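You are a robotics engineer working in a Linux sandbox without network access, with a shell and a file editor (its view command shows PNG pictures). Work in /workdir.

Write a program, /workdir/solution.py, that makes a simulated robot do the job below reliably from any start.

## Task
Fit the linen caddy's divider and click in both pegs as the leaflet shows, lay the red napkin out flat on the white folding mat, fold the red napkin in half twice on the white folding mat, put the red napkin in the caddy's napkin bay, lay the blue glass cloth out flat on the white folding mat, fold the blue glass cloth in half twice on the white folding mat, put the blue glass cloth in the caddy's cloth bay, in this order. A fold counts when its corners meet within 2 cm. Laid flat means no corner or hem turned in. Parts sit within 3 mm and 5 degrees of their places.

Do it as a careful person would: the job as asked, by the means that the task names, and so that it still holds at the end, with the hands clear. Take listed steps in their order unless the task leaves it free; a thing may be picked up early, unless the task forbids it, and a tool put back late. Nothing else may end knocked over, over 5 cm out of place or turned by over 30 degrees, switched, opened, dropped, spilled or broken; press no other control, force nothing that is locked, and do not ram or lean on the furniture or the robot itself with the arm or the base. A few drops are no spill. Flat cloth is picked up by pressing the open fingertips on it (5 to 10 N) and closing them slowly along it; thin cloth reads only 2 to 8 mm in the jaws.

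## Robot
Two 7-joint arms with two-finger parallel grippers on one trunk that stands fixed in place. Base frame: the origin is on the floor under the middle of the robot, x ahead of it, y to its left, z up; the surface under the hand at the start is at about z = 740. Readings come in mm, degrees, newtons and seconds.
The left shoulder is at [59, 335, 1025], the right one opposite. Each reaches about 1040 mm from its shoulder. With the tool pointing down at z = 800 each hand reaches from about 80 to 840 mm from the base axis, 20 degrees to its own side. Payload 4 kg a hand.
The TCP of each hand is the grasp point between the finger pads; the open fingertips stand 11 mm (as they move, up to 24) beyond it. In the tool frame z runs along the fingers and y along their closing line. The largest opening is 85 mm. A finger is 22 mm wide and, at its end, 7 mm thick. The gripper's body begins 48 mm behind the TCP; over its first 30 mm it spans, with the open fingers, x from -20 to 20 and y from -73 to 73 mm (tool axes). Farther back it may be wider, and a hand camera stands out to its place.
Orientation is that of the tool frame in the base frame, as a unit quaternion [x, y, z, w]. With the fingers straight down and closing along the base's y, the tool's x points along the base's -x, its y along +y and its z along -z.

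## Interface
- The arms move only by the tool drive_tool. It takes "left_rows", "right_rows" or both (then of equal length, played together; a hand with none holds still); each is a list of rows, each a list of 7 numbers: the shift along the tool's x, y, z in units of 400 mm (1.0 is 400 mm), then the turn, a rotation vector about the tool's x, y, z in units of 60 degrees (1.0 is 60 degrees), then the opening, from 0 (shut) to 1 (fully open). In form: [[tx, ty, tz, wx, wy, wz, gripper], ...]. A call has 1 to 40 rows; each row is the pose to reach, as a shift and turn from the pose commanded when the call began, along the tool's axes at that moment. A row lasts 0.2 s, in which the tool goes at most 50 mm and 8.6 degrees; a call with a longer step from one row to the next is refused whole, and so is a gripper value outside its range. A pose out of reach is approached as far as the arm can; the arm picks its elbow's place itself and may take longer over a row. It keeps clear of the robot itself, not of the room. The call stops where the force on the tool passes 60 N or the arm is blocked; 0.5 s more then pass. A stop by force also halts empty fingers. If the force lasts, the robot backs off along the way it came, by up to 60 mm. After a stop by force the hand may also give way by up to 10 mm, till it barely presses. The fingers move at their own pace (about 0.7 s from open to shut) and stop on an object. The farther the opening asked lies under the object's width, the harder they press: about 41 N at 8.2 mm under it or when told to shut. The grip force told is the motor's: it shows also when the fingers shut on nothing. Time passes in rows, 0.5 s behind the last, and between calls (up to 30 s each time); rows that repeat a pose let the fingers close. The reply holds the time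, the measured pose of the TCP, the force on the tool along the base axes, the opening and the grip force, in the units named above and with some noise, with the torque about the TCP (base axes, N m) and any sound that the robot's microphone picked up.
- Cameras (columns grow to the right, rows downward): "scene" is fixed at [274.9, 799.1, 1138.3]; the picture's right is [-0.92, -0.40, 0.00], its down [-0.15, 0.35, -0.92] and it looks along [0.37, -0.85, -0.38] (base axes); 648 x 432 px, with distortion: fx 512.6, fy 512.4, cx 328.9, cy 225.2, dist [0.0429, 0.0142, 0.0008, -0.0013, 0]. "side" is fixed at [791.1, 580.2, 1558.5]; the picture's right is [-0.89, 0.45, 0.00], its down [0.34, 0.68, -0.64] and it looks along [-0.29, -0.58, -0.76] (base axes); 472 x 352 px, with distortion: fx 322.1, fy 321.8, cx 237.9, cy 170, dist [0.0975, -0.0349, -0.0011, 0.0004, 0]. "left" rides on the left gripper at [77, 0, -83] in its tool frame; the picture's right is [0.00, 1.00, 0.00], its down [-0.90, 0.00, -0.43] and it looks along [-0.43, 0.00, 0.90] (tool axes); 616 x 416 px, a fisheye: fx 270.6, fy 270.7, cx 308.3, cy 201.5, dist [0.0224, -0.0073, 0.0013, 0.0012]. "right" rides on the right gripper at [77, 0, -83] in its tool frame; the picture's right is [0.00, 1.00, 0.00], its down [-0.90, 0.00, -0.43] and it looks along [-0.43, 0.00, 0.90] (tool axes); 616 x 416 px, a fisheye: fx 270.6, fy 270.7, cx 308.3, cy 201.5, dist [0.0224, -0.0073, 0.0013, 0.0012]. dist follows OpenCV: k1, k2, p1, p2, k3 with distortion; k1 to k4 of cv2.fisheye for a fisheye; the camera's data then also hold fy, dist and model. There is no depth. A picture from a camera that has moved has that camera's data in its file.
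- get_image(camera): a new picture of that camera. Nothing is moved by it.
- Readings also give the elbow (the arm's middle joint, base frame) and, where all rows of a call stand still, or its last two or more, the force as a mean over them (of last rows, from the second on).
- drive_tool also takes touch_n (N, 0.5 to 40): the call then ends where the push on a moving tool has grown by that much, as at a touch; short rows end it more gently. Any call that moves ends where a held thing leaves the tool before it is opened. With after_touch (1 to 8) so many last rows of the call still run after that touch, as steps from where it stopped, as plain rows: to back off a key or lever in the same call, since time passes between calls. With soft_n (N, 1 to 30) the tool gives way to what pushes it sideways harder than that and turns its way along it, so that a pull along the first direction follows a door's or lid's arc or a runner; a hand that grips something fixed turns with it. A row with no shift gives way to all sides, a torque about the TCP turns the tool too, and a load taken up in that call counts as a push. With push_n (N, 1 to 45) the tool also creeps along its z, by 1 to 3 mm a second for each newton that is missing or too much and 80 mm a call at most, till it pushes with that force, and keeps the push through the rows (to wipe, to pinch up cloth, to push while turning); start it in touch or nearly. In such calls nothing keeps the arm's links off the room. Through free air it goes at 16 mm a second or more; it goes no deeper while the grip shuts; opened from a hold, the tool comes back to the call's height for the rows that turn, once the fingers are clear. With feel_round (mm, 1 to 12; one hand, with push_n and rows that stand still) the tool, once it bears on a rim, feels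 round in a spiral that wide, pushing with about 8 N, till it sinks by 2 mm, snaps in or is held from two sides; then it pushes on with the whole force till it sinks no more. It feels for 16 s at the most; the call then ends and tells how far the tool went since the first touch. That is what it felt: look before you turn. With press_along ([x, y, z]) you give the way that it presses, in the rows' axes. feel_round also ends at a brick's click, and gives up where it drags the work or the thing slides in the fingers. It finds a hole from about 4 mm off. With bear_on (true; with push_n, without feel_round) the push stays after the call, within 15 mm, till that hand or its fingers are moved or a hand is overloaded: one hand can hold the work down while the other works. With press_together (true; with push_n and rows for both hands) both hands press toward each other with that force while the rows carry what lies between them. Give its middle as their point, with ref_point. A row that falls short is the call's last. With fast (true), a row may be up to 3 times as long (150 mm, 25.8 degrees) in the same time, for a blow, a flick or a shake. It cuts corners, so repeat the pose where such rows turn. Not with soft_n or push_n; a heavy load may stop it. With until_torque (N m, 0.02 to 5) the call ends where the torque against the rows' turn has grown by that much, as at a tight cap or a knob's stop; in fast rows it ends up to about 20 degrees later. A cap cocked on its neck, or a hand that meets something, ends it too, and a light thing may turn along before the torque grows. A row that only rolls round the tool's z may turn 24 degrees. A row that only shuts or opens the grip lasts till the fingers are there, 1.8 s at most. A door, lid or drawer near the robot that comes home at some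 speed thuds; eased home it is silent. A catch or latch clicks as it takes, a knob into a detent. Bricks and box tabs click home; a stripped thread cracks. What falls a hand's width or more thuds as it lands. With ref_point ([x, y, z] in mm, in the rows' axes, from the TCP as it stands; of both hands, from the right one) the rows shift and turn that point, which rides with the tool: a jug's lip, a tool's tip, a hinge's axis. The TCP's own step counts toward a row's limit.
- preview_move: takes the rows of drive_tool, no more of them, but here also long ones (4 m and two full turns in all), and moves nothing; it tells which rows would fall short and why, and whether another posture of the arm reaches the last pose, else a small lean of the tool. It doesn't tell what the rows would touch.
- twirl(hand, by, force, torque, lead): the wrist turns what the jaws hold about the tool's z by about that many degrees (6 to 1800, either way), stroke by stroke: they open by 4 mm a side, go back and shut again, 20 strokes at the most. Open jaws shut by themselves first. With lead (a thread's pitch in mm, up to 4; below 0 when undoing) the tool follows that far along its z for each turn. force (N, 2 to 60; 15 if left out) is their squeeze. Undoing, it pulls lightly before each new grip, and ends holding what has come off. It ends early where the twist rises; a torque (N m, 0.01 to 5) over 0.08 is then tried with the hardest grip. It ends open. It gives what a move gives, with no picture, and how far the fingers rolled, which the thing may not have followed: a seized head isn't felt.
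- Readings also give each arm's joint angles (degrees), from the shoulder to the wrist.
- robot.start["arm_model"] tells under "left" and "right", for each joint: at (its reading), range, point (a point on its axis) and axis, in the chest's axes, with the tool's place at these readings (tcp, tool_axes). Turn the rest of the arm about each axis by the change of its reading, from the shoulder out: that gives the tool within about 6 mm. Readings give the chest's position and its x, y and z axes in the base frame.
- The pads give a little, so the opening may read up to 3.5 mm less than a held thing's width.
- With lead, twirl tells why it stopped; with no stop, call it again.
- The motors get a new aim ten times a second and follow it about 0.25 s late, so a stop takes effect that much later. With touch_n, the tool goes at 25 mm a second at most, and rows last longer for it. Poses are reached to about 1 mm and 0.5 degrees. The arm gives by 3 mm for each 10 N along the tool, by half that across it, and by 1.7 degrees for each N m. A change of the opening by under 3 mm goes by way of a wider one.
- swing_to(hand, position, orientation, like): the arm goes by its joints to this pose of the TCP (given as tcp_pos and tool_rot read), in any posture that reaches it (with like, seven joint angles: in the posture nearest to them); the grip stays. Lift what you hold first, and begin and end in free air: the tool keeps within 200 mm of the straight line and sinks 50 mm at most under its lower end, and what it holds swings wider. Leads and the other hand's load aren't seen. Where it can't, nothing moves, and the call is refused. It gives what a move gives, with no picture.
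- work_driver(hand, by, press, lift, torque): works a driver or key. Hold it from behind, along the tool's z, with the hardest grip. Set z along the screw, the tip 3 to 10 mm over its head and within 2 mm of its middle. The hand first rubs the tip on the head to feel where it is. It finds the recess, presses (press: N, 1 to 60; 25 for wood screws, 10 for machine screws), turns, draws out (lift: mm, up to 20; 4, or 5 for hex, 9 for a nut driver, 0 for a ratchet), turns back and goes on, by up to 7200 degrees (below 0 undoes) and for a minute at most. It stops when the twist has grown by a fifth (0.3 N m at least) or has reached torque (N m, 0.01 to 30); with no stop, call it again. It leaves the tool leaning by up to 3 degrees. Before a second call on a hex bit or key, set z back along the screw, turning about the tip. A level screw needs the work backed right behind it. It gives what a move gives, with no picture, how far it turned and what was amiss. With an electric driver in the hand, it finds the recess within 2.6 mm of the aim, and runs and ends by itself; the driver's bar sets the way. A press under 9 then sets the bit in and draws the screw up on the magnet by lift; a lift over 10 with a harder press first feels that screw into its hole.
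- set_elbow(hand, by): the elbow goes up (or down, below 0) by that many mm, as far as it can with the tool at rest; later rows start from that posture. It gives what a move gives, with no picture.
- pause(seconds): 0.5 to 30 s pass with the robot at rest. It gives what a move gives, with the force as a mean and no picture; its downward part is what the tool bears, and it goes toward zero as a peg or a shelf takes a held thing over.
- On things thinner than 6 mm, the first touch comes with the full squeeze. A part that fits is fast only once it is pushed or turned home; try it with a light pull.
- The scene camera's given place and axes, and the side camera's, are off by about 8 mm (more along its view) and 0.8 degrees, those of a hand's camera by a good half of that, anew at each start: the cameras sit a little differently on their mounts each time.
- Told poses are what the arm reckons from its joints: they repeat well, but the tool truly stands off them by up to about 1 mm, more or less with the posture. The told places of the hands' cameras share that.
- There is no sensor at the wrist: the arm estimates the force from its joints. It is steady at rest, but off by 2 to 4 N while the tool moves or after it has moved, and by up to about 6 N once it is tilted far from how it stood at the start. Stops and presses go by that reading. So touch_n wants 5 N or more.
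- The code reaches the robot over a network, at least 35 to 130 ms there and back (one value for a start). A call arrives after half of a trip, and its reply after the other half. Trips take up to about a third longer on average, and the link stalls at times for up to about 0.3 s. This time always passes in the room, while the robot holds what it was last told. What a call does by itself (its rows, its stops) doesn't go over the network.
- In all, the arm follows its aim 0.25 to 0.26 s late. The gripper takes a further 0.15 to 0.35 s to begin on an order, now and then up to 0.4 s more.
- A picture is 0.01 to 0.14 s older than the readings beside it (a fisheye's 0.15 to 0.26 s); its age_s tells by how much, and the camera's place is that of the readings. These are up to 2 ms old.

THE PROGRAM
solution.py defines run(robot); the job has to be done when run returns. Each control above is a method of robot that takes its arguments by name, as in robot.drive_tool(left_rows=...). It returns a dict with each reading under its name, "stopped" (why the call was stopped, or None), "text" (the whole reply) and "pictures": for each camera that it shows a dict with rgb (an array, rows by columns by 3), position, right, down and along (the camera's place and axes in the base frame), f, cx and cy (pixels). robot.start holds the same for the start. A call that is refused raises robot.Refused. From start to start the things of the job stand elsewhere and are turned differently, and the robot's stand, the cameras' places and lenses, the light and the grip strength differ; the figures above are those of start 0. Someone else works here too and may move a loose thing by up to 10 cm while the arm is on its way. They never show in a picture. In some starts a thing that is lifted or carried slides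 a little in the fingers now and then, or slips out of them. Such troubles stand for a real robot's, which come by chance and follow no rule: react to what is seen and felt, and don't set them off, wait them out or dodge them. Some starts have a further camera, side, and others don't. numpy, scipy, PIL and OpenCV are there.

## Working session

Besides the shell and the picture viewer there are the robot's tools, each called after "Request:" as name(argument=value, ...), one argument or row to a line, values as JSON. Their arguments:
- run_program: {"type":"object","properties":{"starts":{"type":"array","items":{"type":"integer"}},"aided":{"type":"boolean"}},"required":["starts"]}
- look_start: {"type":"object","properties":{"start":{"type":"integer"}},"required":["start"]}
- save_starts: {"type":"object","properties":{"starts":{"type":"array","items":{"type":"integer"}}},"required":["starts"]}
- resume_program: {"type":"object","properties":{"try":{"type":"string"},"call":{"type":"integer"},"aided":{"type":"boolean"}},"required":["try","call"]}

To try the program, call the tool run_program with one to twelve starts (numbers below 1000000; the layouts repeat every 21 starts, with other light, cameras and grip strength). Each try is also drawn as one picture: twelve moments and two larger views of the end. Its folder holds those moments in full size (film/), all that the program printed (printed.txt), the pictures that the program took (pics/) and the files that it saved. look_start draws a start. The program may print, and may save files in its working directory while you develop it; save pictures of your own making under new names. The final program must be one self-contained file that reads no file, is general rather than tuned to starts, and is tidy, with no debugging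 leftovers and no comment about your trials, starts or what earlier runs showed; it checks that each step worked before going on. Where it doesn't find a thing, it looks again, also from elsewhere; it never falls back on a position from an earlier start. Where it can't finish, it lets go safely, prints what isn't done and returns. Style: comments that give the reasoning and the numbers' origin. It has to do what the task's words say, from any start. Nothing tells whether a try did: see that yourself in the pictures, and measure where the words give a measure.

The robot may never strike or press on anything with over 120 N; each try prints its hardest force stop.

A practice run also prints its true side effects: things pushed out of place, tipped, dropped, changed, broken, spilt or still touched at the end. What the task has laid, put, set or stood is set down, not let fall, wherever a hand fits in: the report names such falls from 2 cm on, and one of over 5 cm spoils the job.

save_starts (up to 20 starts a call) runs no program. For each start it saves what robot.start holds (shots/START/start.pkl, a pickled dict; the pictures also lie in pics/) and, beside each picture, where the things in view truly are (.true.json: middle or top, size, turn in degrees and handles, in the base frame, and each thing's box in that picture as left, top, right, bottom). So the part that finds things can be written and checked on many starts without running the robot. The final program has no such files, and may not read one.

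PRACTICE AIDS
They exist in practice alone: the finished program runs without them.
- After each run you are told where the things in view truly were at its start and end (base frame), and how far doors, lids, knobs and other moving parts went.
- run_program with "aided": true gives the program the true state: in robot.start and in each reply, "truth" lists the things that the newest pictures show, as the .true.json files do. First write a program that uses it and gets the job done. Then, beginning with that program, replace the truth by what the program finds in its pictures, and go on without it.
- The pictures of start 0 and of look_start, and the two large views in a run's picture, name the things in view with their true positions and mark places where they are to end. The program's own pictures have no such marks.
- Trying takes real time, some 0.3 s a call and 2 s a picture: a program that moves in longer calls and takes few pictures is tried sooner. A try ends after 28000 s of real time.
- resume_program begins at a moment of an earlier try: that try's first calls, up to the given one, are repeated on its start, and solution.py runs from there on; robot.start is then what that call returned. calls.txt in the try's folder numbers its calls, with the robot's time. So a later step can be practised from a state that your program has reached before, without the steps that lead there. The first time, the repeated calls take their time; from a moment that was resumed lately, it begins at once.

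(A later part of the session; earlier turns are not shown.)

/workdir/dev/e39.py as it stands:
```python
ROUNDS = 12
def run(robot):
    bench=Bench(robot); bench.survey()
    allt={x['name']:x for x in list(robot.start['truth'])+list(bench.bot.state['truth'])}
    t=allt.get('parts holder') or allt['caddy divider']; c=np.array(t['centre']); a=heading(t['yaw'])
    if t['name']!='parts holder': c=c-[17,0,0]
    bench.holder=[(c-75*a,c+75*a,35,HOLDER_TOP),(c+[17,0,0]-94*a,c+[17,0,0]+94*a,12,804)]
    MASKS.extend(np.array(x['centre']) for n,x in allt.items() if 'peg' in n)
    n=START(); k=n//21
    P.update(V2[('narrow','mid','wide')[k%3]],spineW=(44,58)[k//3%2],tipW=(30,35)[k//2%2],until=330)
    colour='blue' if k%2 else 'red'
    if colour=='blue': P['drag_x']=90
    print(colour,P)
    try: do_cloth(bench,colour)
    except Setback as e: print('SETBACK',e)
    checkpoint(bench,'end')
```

```bash
cd /workdir; ls; wc -l src/*.py dev/devhead.py dev/e39.py
```

```text
__pycache__
dev
log.txt
pics
runs
shots
solution.py
src
src_v1
src_v2
src_v3
src_v4
start0
view
   118 src/10_geometry.py
   361 src/20_motion.py
   168 src/30_eyes.py
   183 src/40_find.py
    84 src/50_bench.py
   193 src/60_parts.py
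   104 src/70_outline.py
   226 src/75_hands.py
   274 src/80_cloth.py
   155 src/85_fold.py
   134 dev/devhead.py
    16 dev/e39.py
  2016 total
```

```bash
cd /workdir; cat src/10_geometry.py src/20_motion.py
```

```text
import collections
import itertools

import numpy as np
import cv2
from scipy import ndimage, optimize
from scipy.spatial.transform import Rotation

HANDS = ('left', 'right')
UP = np.array([0.0, 0.0, 1.0])


# ---------------------------------------------------------------- geometry

def unit(v):
    v = np.asarray(v, float)
    return v / (np.linalg.norm(v, axis=-1, keepdims=True) + 1e-12)


def heading(degrees):
    """Level unit vector; 0 is straight ahead, 90 is the robot's left."""
    return np.array([np.cos(np.radians(degrees)), np.sin(np.radians(degrees)), 0.0])


def bearing(v):
    return float(np.degrees(np.arctan2(v[1], v[0])))


def wrap(degrees, period=360.0):
    return (degrees + period / 2) % period - period / 2


def at(point, z):
    return np.array([point[0], point[1], z], float)


def grid(*values):
    return np.stack(np.meshgrid(*values, indexing='ij'), -1).reshape(-1, len(values)).astype(float)


def length(v):
    return np.linalg.norm(v, axis=-1)


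def angle(a, b):
    return np.degrees(np.arccos(np.clip((unit(a) * unit(b)).sum(-1), -1, 1)))


def turn(axis, degrees):
    cross, radians = np.cross(np.eye(3), unit(axis)), np.radians(degrees)[..., None, None]
    return np.eye(3) + np.sin(radians) * cross + (1 - np.cos(radians)) * (cross @ cross)


def tool(yaw, lean=0.0):
    """Tool axes with the fingers down and the camera on the side `yaw`.

    `lean` swings the fingertips toward that side. It turns about the closing line, so both
    fingertips stay at one height."""
    return turn(UP, yaw) @ turn([0, 1, 0], -lean) @ np.diag([1.0, -1.0, -1.0])


def leaning(yaw, lean):
    """Like tool(), with the fingertips swung along a level vector whose length is in degrees."""
    return Rotation.from_rotvec(np.radians(np.cross(lean, UP))).as_matrix() @ tool(yaw)


def yaw_and_lean(axes):
    """The inverse of leaning()."""
    level = at(axes[:, 2], 0)
    lean = unit(level) * np.degrees(np.arctan2(np.linalg.norm(level), -axes[2, 2]))
    return bearing(Rotation.from_rotvec(np.radians(np.cross(UP, lean))).apply(axes[:, 0])), lean


def project(cam, points):
    """Pixels at which a camera shows points of the base frame."""
    d = np.asarray(points, float) - cam['position']
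    x, y, z = d @ cam['right'], d @ cam['down'], d @ cam['along']
    k = cam['dist']
    if cam['model'] == 'fisheye':
        r = np.hypot(x, y) + 1e-9
        t = np.arctan2(r, z)
        t2 = t * t
        s = t * (1 + t2 * (k[0] + t2 * (k[1] + t2 * (k[2] + t2 * k[3])))) / r
        u, v = x * s, y * s
    else:
        z = np.maximum(z, 1e-3)
        x, y = np.clip(x / z, -2, 2), np.clip(y / z, -2, 2)
        r2 = x * x + y * y
        s = 1 + r2 * (k[0] + r2 * (k[1] + r2 * k[4]))
        u = x * s + 2 * k[2] * x * y + k[3] * (r2 + 2 * x * x)
        v = y * s + k[2] * (r2 + 2 * y * y) + 2 * k[3] * x * y
    return np.stack([cam['f'] * u + cam['cx'], cam['fy'] * v + cam['cy']], -1)


def rays(cam, pixels):
    """Unit directions in the base frame along which pixels look."""
    pixels = np.asarray(pixels, float)
    flat = pixels.reshape(-1, 2)
    x, y = (flat[:, 0] - cam['cx']) / cam['f'], (flat[:, 1] - cam['cy']) / cam['fy']
    k = cam['dist']
    if cam['model'] == 'fisheye':
        r = np.hypot(x, y) + 1e-12
        t = r
        for _ in range(6):
            t2 = t * t
            t = r / (1 + t2 * (k[0] + t2 * (k[1] + t2 * (k[2] + t2 * k[3]))))
        d = np.stack([np.sin(t) * x / r, np.sin(t) * y / r, np.cos(t)], -1)
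    else:
        q = cv2.undistortPoints(np.stack([x, y], -1)[:, None], np.eye(3), np.array(k, float))[:, 0]
        d = unit(np.c_[q, np.ones(len(q))])
    return (d @ np.array([cam['right'], cam['down'], cam['along']])).reshape(*pixels.shape[:-1], 3)


def on_level(cam, pixels, z):
    """Where pixels meet the level plane at height z."""
    d = rays(cam, pixels)
    return cam['position'] + d * ((z - cam['position'][2]) / np.minimum(d[..., 2], -1e-3))[..., None]


# ---------------------------------------------------------------- arms

TIP = 23.5  # the fingertips' distance beyond the TCP at openings up to 40 mm
CAMERA = np.array([77.0, 0.0, -83.0])  # a hand camera's place in its tool frame


class Setback(Exception):
    """A step went wrong; the hands let go, and it is tried again from a new look."""


class Unreached(Setback):
    """An arm can't go the way that was asked."""


def clearance(place, axes, opening, obstacles):
    """The least distance from the hand to obstacles, given as (one end, other end, radius, top)."""
    gap = opening / 2
    sections = [(11, gap, TIP), (11, gap + 7, TIP), (11, gap + 8, 10), (12, gap + 9, 2), (12, gap + 10, -5), (16, gap + 18, -12),
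                (18, gap + 22, -20), (19, gap + 27, -33), (20, gap + 32, -48), (20, 0, -48), (38, 45, -78), (38, 0, -78)]
    points = np.array([(a * x, b * y, z) for x, y, z in sections for a in (-1, 1) for b in (-1, 1)]
                      + [CAMERA + (x, y, z) for x in (-14, 14) for y in (-20, 20) for z in (-14, 14)])
    points = points @ np.swapaxes(axes, -1, -2) + place[..., None, :]
    least = np.full(place.shape[:-1], np.inf)
    for one, other, radius, top in obstacles:
        line, offsets = (other - one)[:2], (points - one)[..., :2]
        share = np.clip(offsets @ line / (line @ line + 1e-9), 0, 1)
        beside = length(offsets - share[..., None] * line) - radius
        least = np.minimum(least, np.maximum(beside, points[..., 2] - top).min(-1))
    return least


class ArmModel:
    """The joint chain of robot.start['arm_model'], used to judge reach and to name postures."""

    def __init__(self, model, chest, chest_axes):
        axes = np.array(chest_axes, float).T
        self.points = np.array(model['point']) @ axes.T + chest
        self.axes = unit(np.array(model['axis']) @ axes.T)
        self.rest = np.array(model['at'], float)
        self.limits = np.array(model['range'], float)
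        self.tcp = axes @ model['tcp'] + chest
        self.tool = axes @ np.array(model['tool_axes']).T
        self.shoulder = at(self.points[0], self.points[1][2])
        self.upper = np.linalg.norm(self.points[3] - self.points[1])
        self.fore = np.linalg.norm(self.points[5] - self.points[3])
        self.hand = np.linalg.norm(self.tcp - self.points[5])

    def forward(self, angles):
        """Tool place, tool axes and Jacobian (mm and radians) at these joint angles."""
        rot, shift, points, axes = np.eye(3), np.zeros(3), [], []
        steps = Rotation.from_rotvec(self.axes * np.radians(angles - self.rest)[:, None]).as_matrix()
        for point, axis, step in zip(self.points, self.axes, steps):
            points.append(rot @ point + shift)
            axes.append(rot @ axis)
            shift = shift + rot @ (point - step @ point)
            rot = rot @ step
        tcp = rot @ self.tcp + shift
        return tcp, rot @ self.tool, np.r_[np.cross(axes, tcp - np.array(points)).T, np.array(axes).T]

    def posture(self, place, axes):
        """Elbow-up joint angles for a pose: the posture with the most room to every joint limit."""
        way = bearing(place - self.hand * axes[:, 2] - self.shoulder)
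        angles = np.array([way * self.axes[0][2], 40.0, 0.0, 80.0, 0.0, 50.0, 0.0])
        weight = np.array([1, 1, 1, 300, 300, 300.0])
        for _ in range(60):
            tcp, rot, jacobian = self.forward(angles)
            miss = np.r_[place - tcp, Rotation.from_matrix(axes @ rot.T).as_rotvec()] * weight
            if np.linalg.norm(miss) < 0.5:
                break
            jacobian = jacobian * weight[:, None]
            jacobian[:, 2] = 0  # the upper arm doesn't roll, which keeps the elbow on top
            step = np.degrees(jacobian.T @ np.linalg.solve(jacobian @ jacobian.T + 400 * np.eye(6), miss))
            angles = np.clip(angles + step * min(1, 25 / np.abs(step).max()), *self.limits.T)
        return angles

    def elbow(self, wrist):
        """Where the elbow is when it stays on top."""
        span, line = length(wrist - self.shoulder)[..., None], unit(wrist - self.shoulder)
        along = np.clip((self.upper ** 2 - self.fore ** 2 + span ** 2) / (2 * span), -self.upper, self.upper)
        return self.shoulder + along * line + np.sqrt(self.upper ** 2 - along ** 2) * unit(UP - line[..., 2:] * line)

    def wrist(self, place, axes):
        """The wrist's place and the angles of its three joints, the first of them without its sign."""
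        wrist = place - self.hand * axes[..., 2]
        forearm = wrist - self.elbow(wrist)
        hinge = np.cross(axes[..., 2], forearm)
        return (wrist, angle(hinge, np.cross(wrist - self.shoulder, UP)), angle(forearm, axes[..., 2]),
                np.degrees(np.arctan2((hinge * axes[..., 0]).sum(-1), (hinge * axes[..., 1]).sum(-1))))

    def slack(self, place, axes):
        """How comfortably poses are reached, in mm (a degree counts as 3 mm); below 0 they aren't."""
        wrist, twist, bend, roll = self.wrist(place, axes)
        span, trunk = length(wrist - self.shoulder), np.hypot(wrist[..., 0], np.maximum(wrist[..., 2] - self.shoulder[2], 0))
        ahead = ((self.elbow(wrist) - self.shoulder) * unit((wrist - self.shoulder) * [1, 1, 0])).sum(-1)
        # The elbow's limit of 145 degrees leaves a span of 245 mm, an upright upper arm and a straight
        # wrist are singular, and the two roll joints end at 175 degrees.
        return np.minimum.reduce([self.upper + self.fore - 10 - span, span - 265, trunk - 200, ahead - 50, 3 * (112 - bend),
                                  3 * (bend - 20), 3 * (160 - np.abs(roll)), 3 * (120 - twist)])

    def balls(self, place, axes):
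        """The arm at a pose as balls (x, y, z, radius): fingers, knuckles, camera, hand and links."""
        hand = np.array([(0, 20, 10, 14), (0, -20, 10, 14), (0, 32, -35, 22), (0, -32, -35, 22), (*CAMERA, 25)]
                        + [(0, 0, -z, 45) for z in range(100, 311, 70)], float)
        hand[:, :3] = hand[:, :3] @ axes.T + place
        elbow = self.elbow(hand[-1, :3])
        links = np.r_[np.linspace(hand[-1, :3], elbow, 6), np.linspace(elbow, self.shoulder, 7)]
        return np.r_[hand, np.insert(links, 3, 48, axis=1)]

    def outward(self, place):
        return unit(at(np.asarray(place) - self.shoulder, 0))

    def unwound(self, yaw, place):
        """A yaw as the last joint has to reach it: its dead zone is with the camera toward the shoulder."""
        way = bearing(self.outward(place))
        return way + wrap(yaw - way)

    def eased(self, points, axes, ahead=0.0):
        """These axes, leaned as little as it takes to bring the spot `ahead` of the TCP to all of the points."""
        leans = np.arange(-48, 49, 4.0)
        turned = turn(np.cross(self.outward(points[-1]), UP), leans) @ axes
        slack = np.min([self.slack(point - ahead * turned[..., 2], turned) for point in points], 0)
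        return turned[np.argmax(np.minimum(slack, 5) - 0.2 * np.abs(leans))]

    def easy(self, point, yaw, ahead=0.0, liked=0.0):
        """The pose nearest to upright that brings the spot `ahead` of the TCP to a point with room to spare."""
        def pose(lean):
            axes = leaning(yaw, lean * self.outward(point))
            return point - ahead * axes[:, 2], axes
        return pose(max(np.arange(-45, 66, 3.0), key=lambda a: min(self.slack(*pose(a)), 25) - 0.1 * abs(a - liked)))


class Robot:
    """The robot's controls in terms of poses in the base frame; openings are in mm."""

    FULL = 85.0

    def __init__(self, robot):
        self.api = robot
        self.state = dict(robot.start)
        chest = np.array(self.state['chest position'], float)
        self.arm = {h: ArmModel(self.state['arm_model'][h], chest, self.state['chest axes']) for h in HANDS}
        self.asked = {h: min(self.FULL, self.opening(h)) for h in HANDS}
        self.empty = {h: 0.0 for h in HANDS}  # what the jaws read when shut on nothing

    def place(self, hand):
        return np.array(self.state[hand + '_tcp_pos'], float)

    def axes(self, hand):
        return Rotation.from_quat(self.state[hand + '_tool_rot']).as_matrix()

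    def opening(self, hand):
        return float(self.state[hand + '_opening'])

    def force(self, hand):
        return np.array(self.state[hand + '_contact_force'], float)

    def tips(self, hand):
        return self.place(hand) + TIP * self.axes(hand)[:, 2]

    def holding(self, hand, least=0.45):
        """Cloth that is about to slide out adds 0.7 mm to what empty jaws read, a whole layer 1.5 mm."""
        return self.asked[hand] == 0 and self.opening(hand) > self.empty[hand] + least

    def gap(self, left, right):
        """The room between the two arms at these poses."""
        a, b = self.arm['left'].balls(*left[:2]), self.arm['right'].balls(*right[:2])
        return (length(a[:, None, :3] - b[:, :3]) - a[:, 3:] - b[:, 3]).min()

    def note(self, reply):
        self.state.update(reply)
        return reply

    def pause(self, seconds):
        return self.note(self.api.pause(seconds=seconds))

    def raise_elbows(self, hands):
        """Turns of the tool swing the elbow out, and then the wrist runs into its limits. True if one had to rise."""
        sunk = {h: self.arm[h].elbow(self.place(h) - self.arm[h].hand * self.axes(h)[:, 2])[2] - self.state[h + '_elbow'][2] for h in hands}
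        for hand in hands:
            if sunk[hand] > 20:
                t0 = self.state['time_s']  #DEV
                self.note(self.api.set_elbow(hand=hand, by=float(sunk[hand])))
                print('   elbow', hand, round(sunk[hand]), 'dt %.1f' % (self.state['time_s'] - t0), np.round(self.state[hand + '_joint angles']).astype(int).tolist())  #DEV
        return max(sunk.values()) > 20

    def picture(self, camera):
        return self.note(self.api.get_image(camera=camera))['pictures'][camera]

    def rows(self, paths):
        """drive_tool's rows for lists of (place, axes, opening), for one hand or both together."""
        rows = {}
        for hand, path in paths.items():
            place, axes = self.place(hand), self.axes(hand)
            rows[hand + '_rows'] = [[*(axes.T @ (p - place) / 400).tolist(),
                                     *(np.degrees(Rotation.from_matrix(axes.T @ r).as_rotvec()) / 60).tolist(),
                                     float(np.clip((width or 0) / self.FULL, 0, 1))] for p, r, width in path]
        return rows

    def reaches(self, paths):
        """Whether the robot itself finds that these poses can be passed in turn."""
        reply = self.api.preview_move(**self.rows(paths))
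        if 'every row is in reach' not in reply['text']: print('  PREVIEW', reply['text'][:260].replace('\n', ' | '))  #DEV
        return 'every row is in reach' in reply['text']

    def drive(self, paths, **options):
        reply = self.note(self.api.drive_tool(**self.rows(paths), **options))
        self.asked.update({hand: path[-1][2] for hand, path in paths.items()})
        reply['short'] = any('out of reach' in key for key in reply)
        if reply['short']: print('SHORT', [(k, v) for k, v in reply.items() if 'out of reach' in k], {h[0]: np.round(reply[h + '_joint angles']).astype(int).tolist() for h in paths})  #DEV
        return reply

    @staticmethod
    def between(start, goal, count, arm=None):
        """Rows from one pose to the next. The yaw goes the short way, or as the last joint of `arm` allows."""
        (yaw0, lean0), (yaw1, lean1) = yaw_and_lean(start[1]), yaw_and_lean(goal[1])
        if arm is None or abs(wrap(yaw1 - yaw0)) < 30:
            yaw1 = yaw0 + wrap(yaw1 - yaw0)
        else:
            yaw0, yaw1 = arm.unwound(yaw0, start[0]), arm.unwound(yaw1, goal[0])
        return [(start[0] + (goal[0] - start[0]) * s, leaning(yaw0 + (yaw1 - yaw0) * s, lean0 + (lean1 - lean0) * s),
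                 goal[2]) for s in np.arange(1, count + 1) / count]

    @staticmethod
    def longest_row(start, rows, step):
        """The longest of these rows as a share of what a row may be (8.6 degrees, less a margin)."""
        return max(max(np.linalg.norm(b[0] - a[0]) / step, np.degrees(Rotation.from_matrix(a[1].T @ b[1]).magnitude()) / 8.2)
                   for a, b in zip([start] + rows, rows))

    def go(self, ways, step=45.0, rest=0, **options):
        """Move through waypoints (place, axes, opening) on straight lines; None keeps a value.

        Two hands pass their waypoints together. `rest` rows stand still at the end."""
        now = {h: self.pose(h) for h in ways}
        legs = []
        for leg in zip(*ways.values()):
            now = {h: tuple(old if new is None else new for old, new in zip(now[h], point))
                   for h, point in zip(ways, leg)}
            legs.append(now)
        raised = False
        while True:
            now = first = {h: self.pose(h) for h in ways}
            rows = []
            for index, goals in enumerate(legs):
                count = 1
                while True:
                    part = {h: self.between(now[h], goals[h], count) for h in ways}
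                    excess = max(self.longest_row(now[h], part[h], step) for h in ways)
                    if excess <= 1:
                        break
                    count = int(np.ceil(count * excess))
                rows += [(index, {h: part[h][k] for h in ways}) for k in range(count)]
                now = goals
            rows += rows[-1:] * rest
            # A call has 40 rows at most, and a turn vector is unique only below 180 degrees.
            count = next((k for k, (_, row) in enumerate(rows[:40]) if any(
                Rotation.from_matrix(first[h][1].T @ row[h][1]).magnitude() > np.radians(170) for h in ways)), 40)
            held = [h for h in HANDS if self.holding(h)]
            reply = self.drive({h: [row[h] for _, row in rows[:count]] for h in ways}, **options)
            if 'left the tool' in (reply['stopped'] or ''):
                # Cloth that only brushed the fingers ends a call too, so it is the jaws that tell.
                self.pause(0.7)
                if any(self.asked[h] == 0 and not self.holding(h) for h in held):
                    raise Setback('it slid from the fingers')
                print('  (left the tool, going on)')  #DEV
            elif reply['stopped'] and 'touch_n' not in options:
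                raise Setback(reply['stopped'])
            elif reply['short'] and any(length(self.place(h) - legs[-1][h][0]) > 6 for h in ways):
                if raised or not self.raise_elbows(ways):
                    raise Unreached('a pose is out of reach')
                raised = True
            elif count >= len(rows) or reply['stopped'] or reply['short']:
                return reply
            reached = min(range(len(rows[:count])), key=lambda k: sum(
                length(rows[k][1][h][0] - self.place(h)) + 100 * np.linalg.norm(rows[k][1][h][1] - self.axes(h)) for h in ways))
            legs = legs[rows[min(reached + 1, len(rows) - 1)][0]:]

    def move(self, hand, place=None, axes=None, opening=None, **options):
        place = None if place is None else np.asarray(place, float)
        return self.go({hand: [(place, axes, opening)]}, **options)

    def pose(self, hand):
        return self.place(hand), self.axes(hand), self.asked[hand]

    def route(self, hand, goal, level):
        """Waypoints up to a level, across and down to a goal, leaned as little as the arm's reach demands."""
        arm, start = self.arm[hand], self.pose(hand)
        goal = tuple(old if new is None else new for old, new in zip(start, goal))
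        first, last = ((at(place, max(place[2], level)), axes, opening) for place, axes, opening in (start, goal))
        return [(place, arm.eased([place], axes), opening)
                for place, axes, opening in [first] + self.between(first, last, 5, arm)] + [goal]

    def travel(self, goals, rest=0, level=880.0):
        """Take hands to poses (place, axes, opening) over the top of everything on the table."""
        routes = {h: self.route(h, goal, level) for h, goal in goals.items()}
        orders = [[tuple(routes)]] + [[HANDS[:1], HANDS[1:]], [HANDS[1:], HANDS[:1]]] * (len(routes) == 2)

        def room(order):
            now, least = {h: self.pose(h) for h in HANDS}, 35
            for hands, k in itertools.product(order, range(7)):
                now.update({h: routes[h][k] for h in hands})
                least = min(least, self.gap(now['left'], now['right']))
            return least

        try:
            if any(self.wound(h) for h in routes):
                raise Unreached('an arm is wound up')
            for hands in max(orders, key=room):
                self.go({h: routes[h] for h in hands}, rest=rest)
            return
        except Setback as trouble:
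            print('travel:', trouble)  #DEV
            if not isinstance(trouble, Unreached):
                raise
        # The straight way leads past a joint's end or the other arm, so each arm goes by its joints.
        for hand, route in routes.items():
            if self.place(hand)[2] < level:
                self.drive({hand: [(self.place(hand) + rise * UP, *self.pose(hand)[1:]) for rise in (40, 80, 120)]})
        for hand, route in routes.items():
            if not self.swing(hand, at(route[-2][0], max(route[-2][0][2], level + 60)), route[-2][1]):
                raise Setback('the %s arm finds no way' % hand)
        self.go({h: route[-1:] for h, route in routes.items()}, rest=rest)

    def wound(self, hand):
        """Whether the shoulder or the wrist has flipped over, which leaves their joints little room."""
        return np.abs(self.state[hand + '_joint angles'])[[0, 2, 4]].max() > 125

    def parked(self, hand):
        """A pose out to the hand's own side, clear of everything that the other arm does."""
        side = 1 if hand == 'left' else -1
        return np.array([470.0, side * 530, 960]), tool(side * 20, 10), None

    def viewing(self, hand, target, height, yaws=None, back=0.0):
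        """A pose whose camera looks at a target from `height`, from as little behind it as the arm allows."""
        arm = self.arm[hand]
        way = bearing(arm.outward(target))
        options = []
        for yaw in way + np.arange(-90, 91, 30) if yaws is None else yaws:
            for behind in back + np.arange(0, 1.1 * height, 20):
                # At a lean of 17 degrees, straight down lies in the middle of the picture's free part.
                axes = tool(yaw, 17 + np.degrees(np.arctan2(behind, height)))
                place = target + height * UP - behind * heading(yaw) - axes @ CAMERA
                options.append((min(arm.slack(place, axes), 20) - 0.05 * behind - 0.02 * abs(wrap(yaw - way)), place, axes))
        return (*max(options, key=lambda option: option[0])[1:], self.FULL)

    def push(self, hand, force, **options):
        """Push straight down from where the hand is."""
        return self.drive({hand: [self.pose(hand)] * 3}, push_n=force,
                          press_along=(self.axes(hand).T @ -UP).tolist(), **options)

    def swing(self, hand, place, axes):
        """Go by the joints into the elbow-up posture; False if the robot finds no way."""
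        try:
            self.note(self.api.swing_to(hand=hand, position=[float(v) for v in place],
                                        orientation=Rotation.from_matrix(axes).as_quat().tolist(),
                                        like=self.arm[hand].posture(np.asarray(place, float), axes).tolist()))
        except self.api.Refused as e:
            print('swing refused', e)  #DEV
            return False
        return True
```

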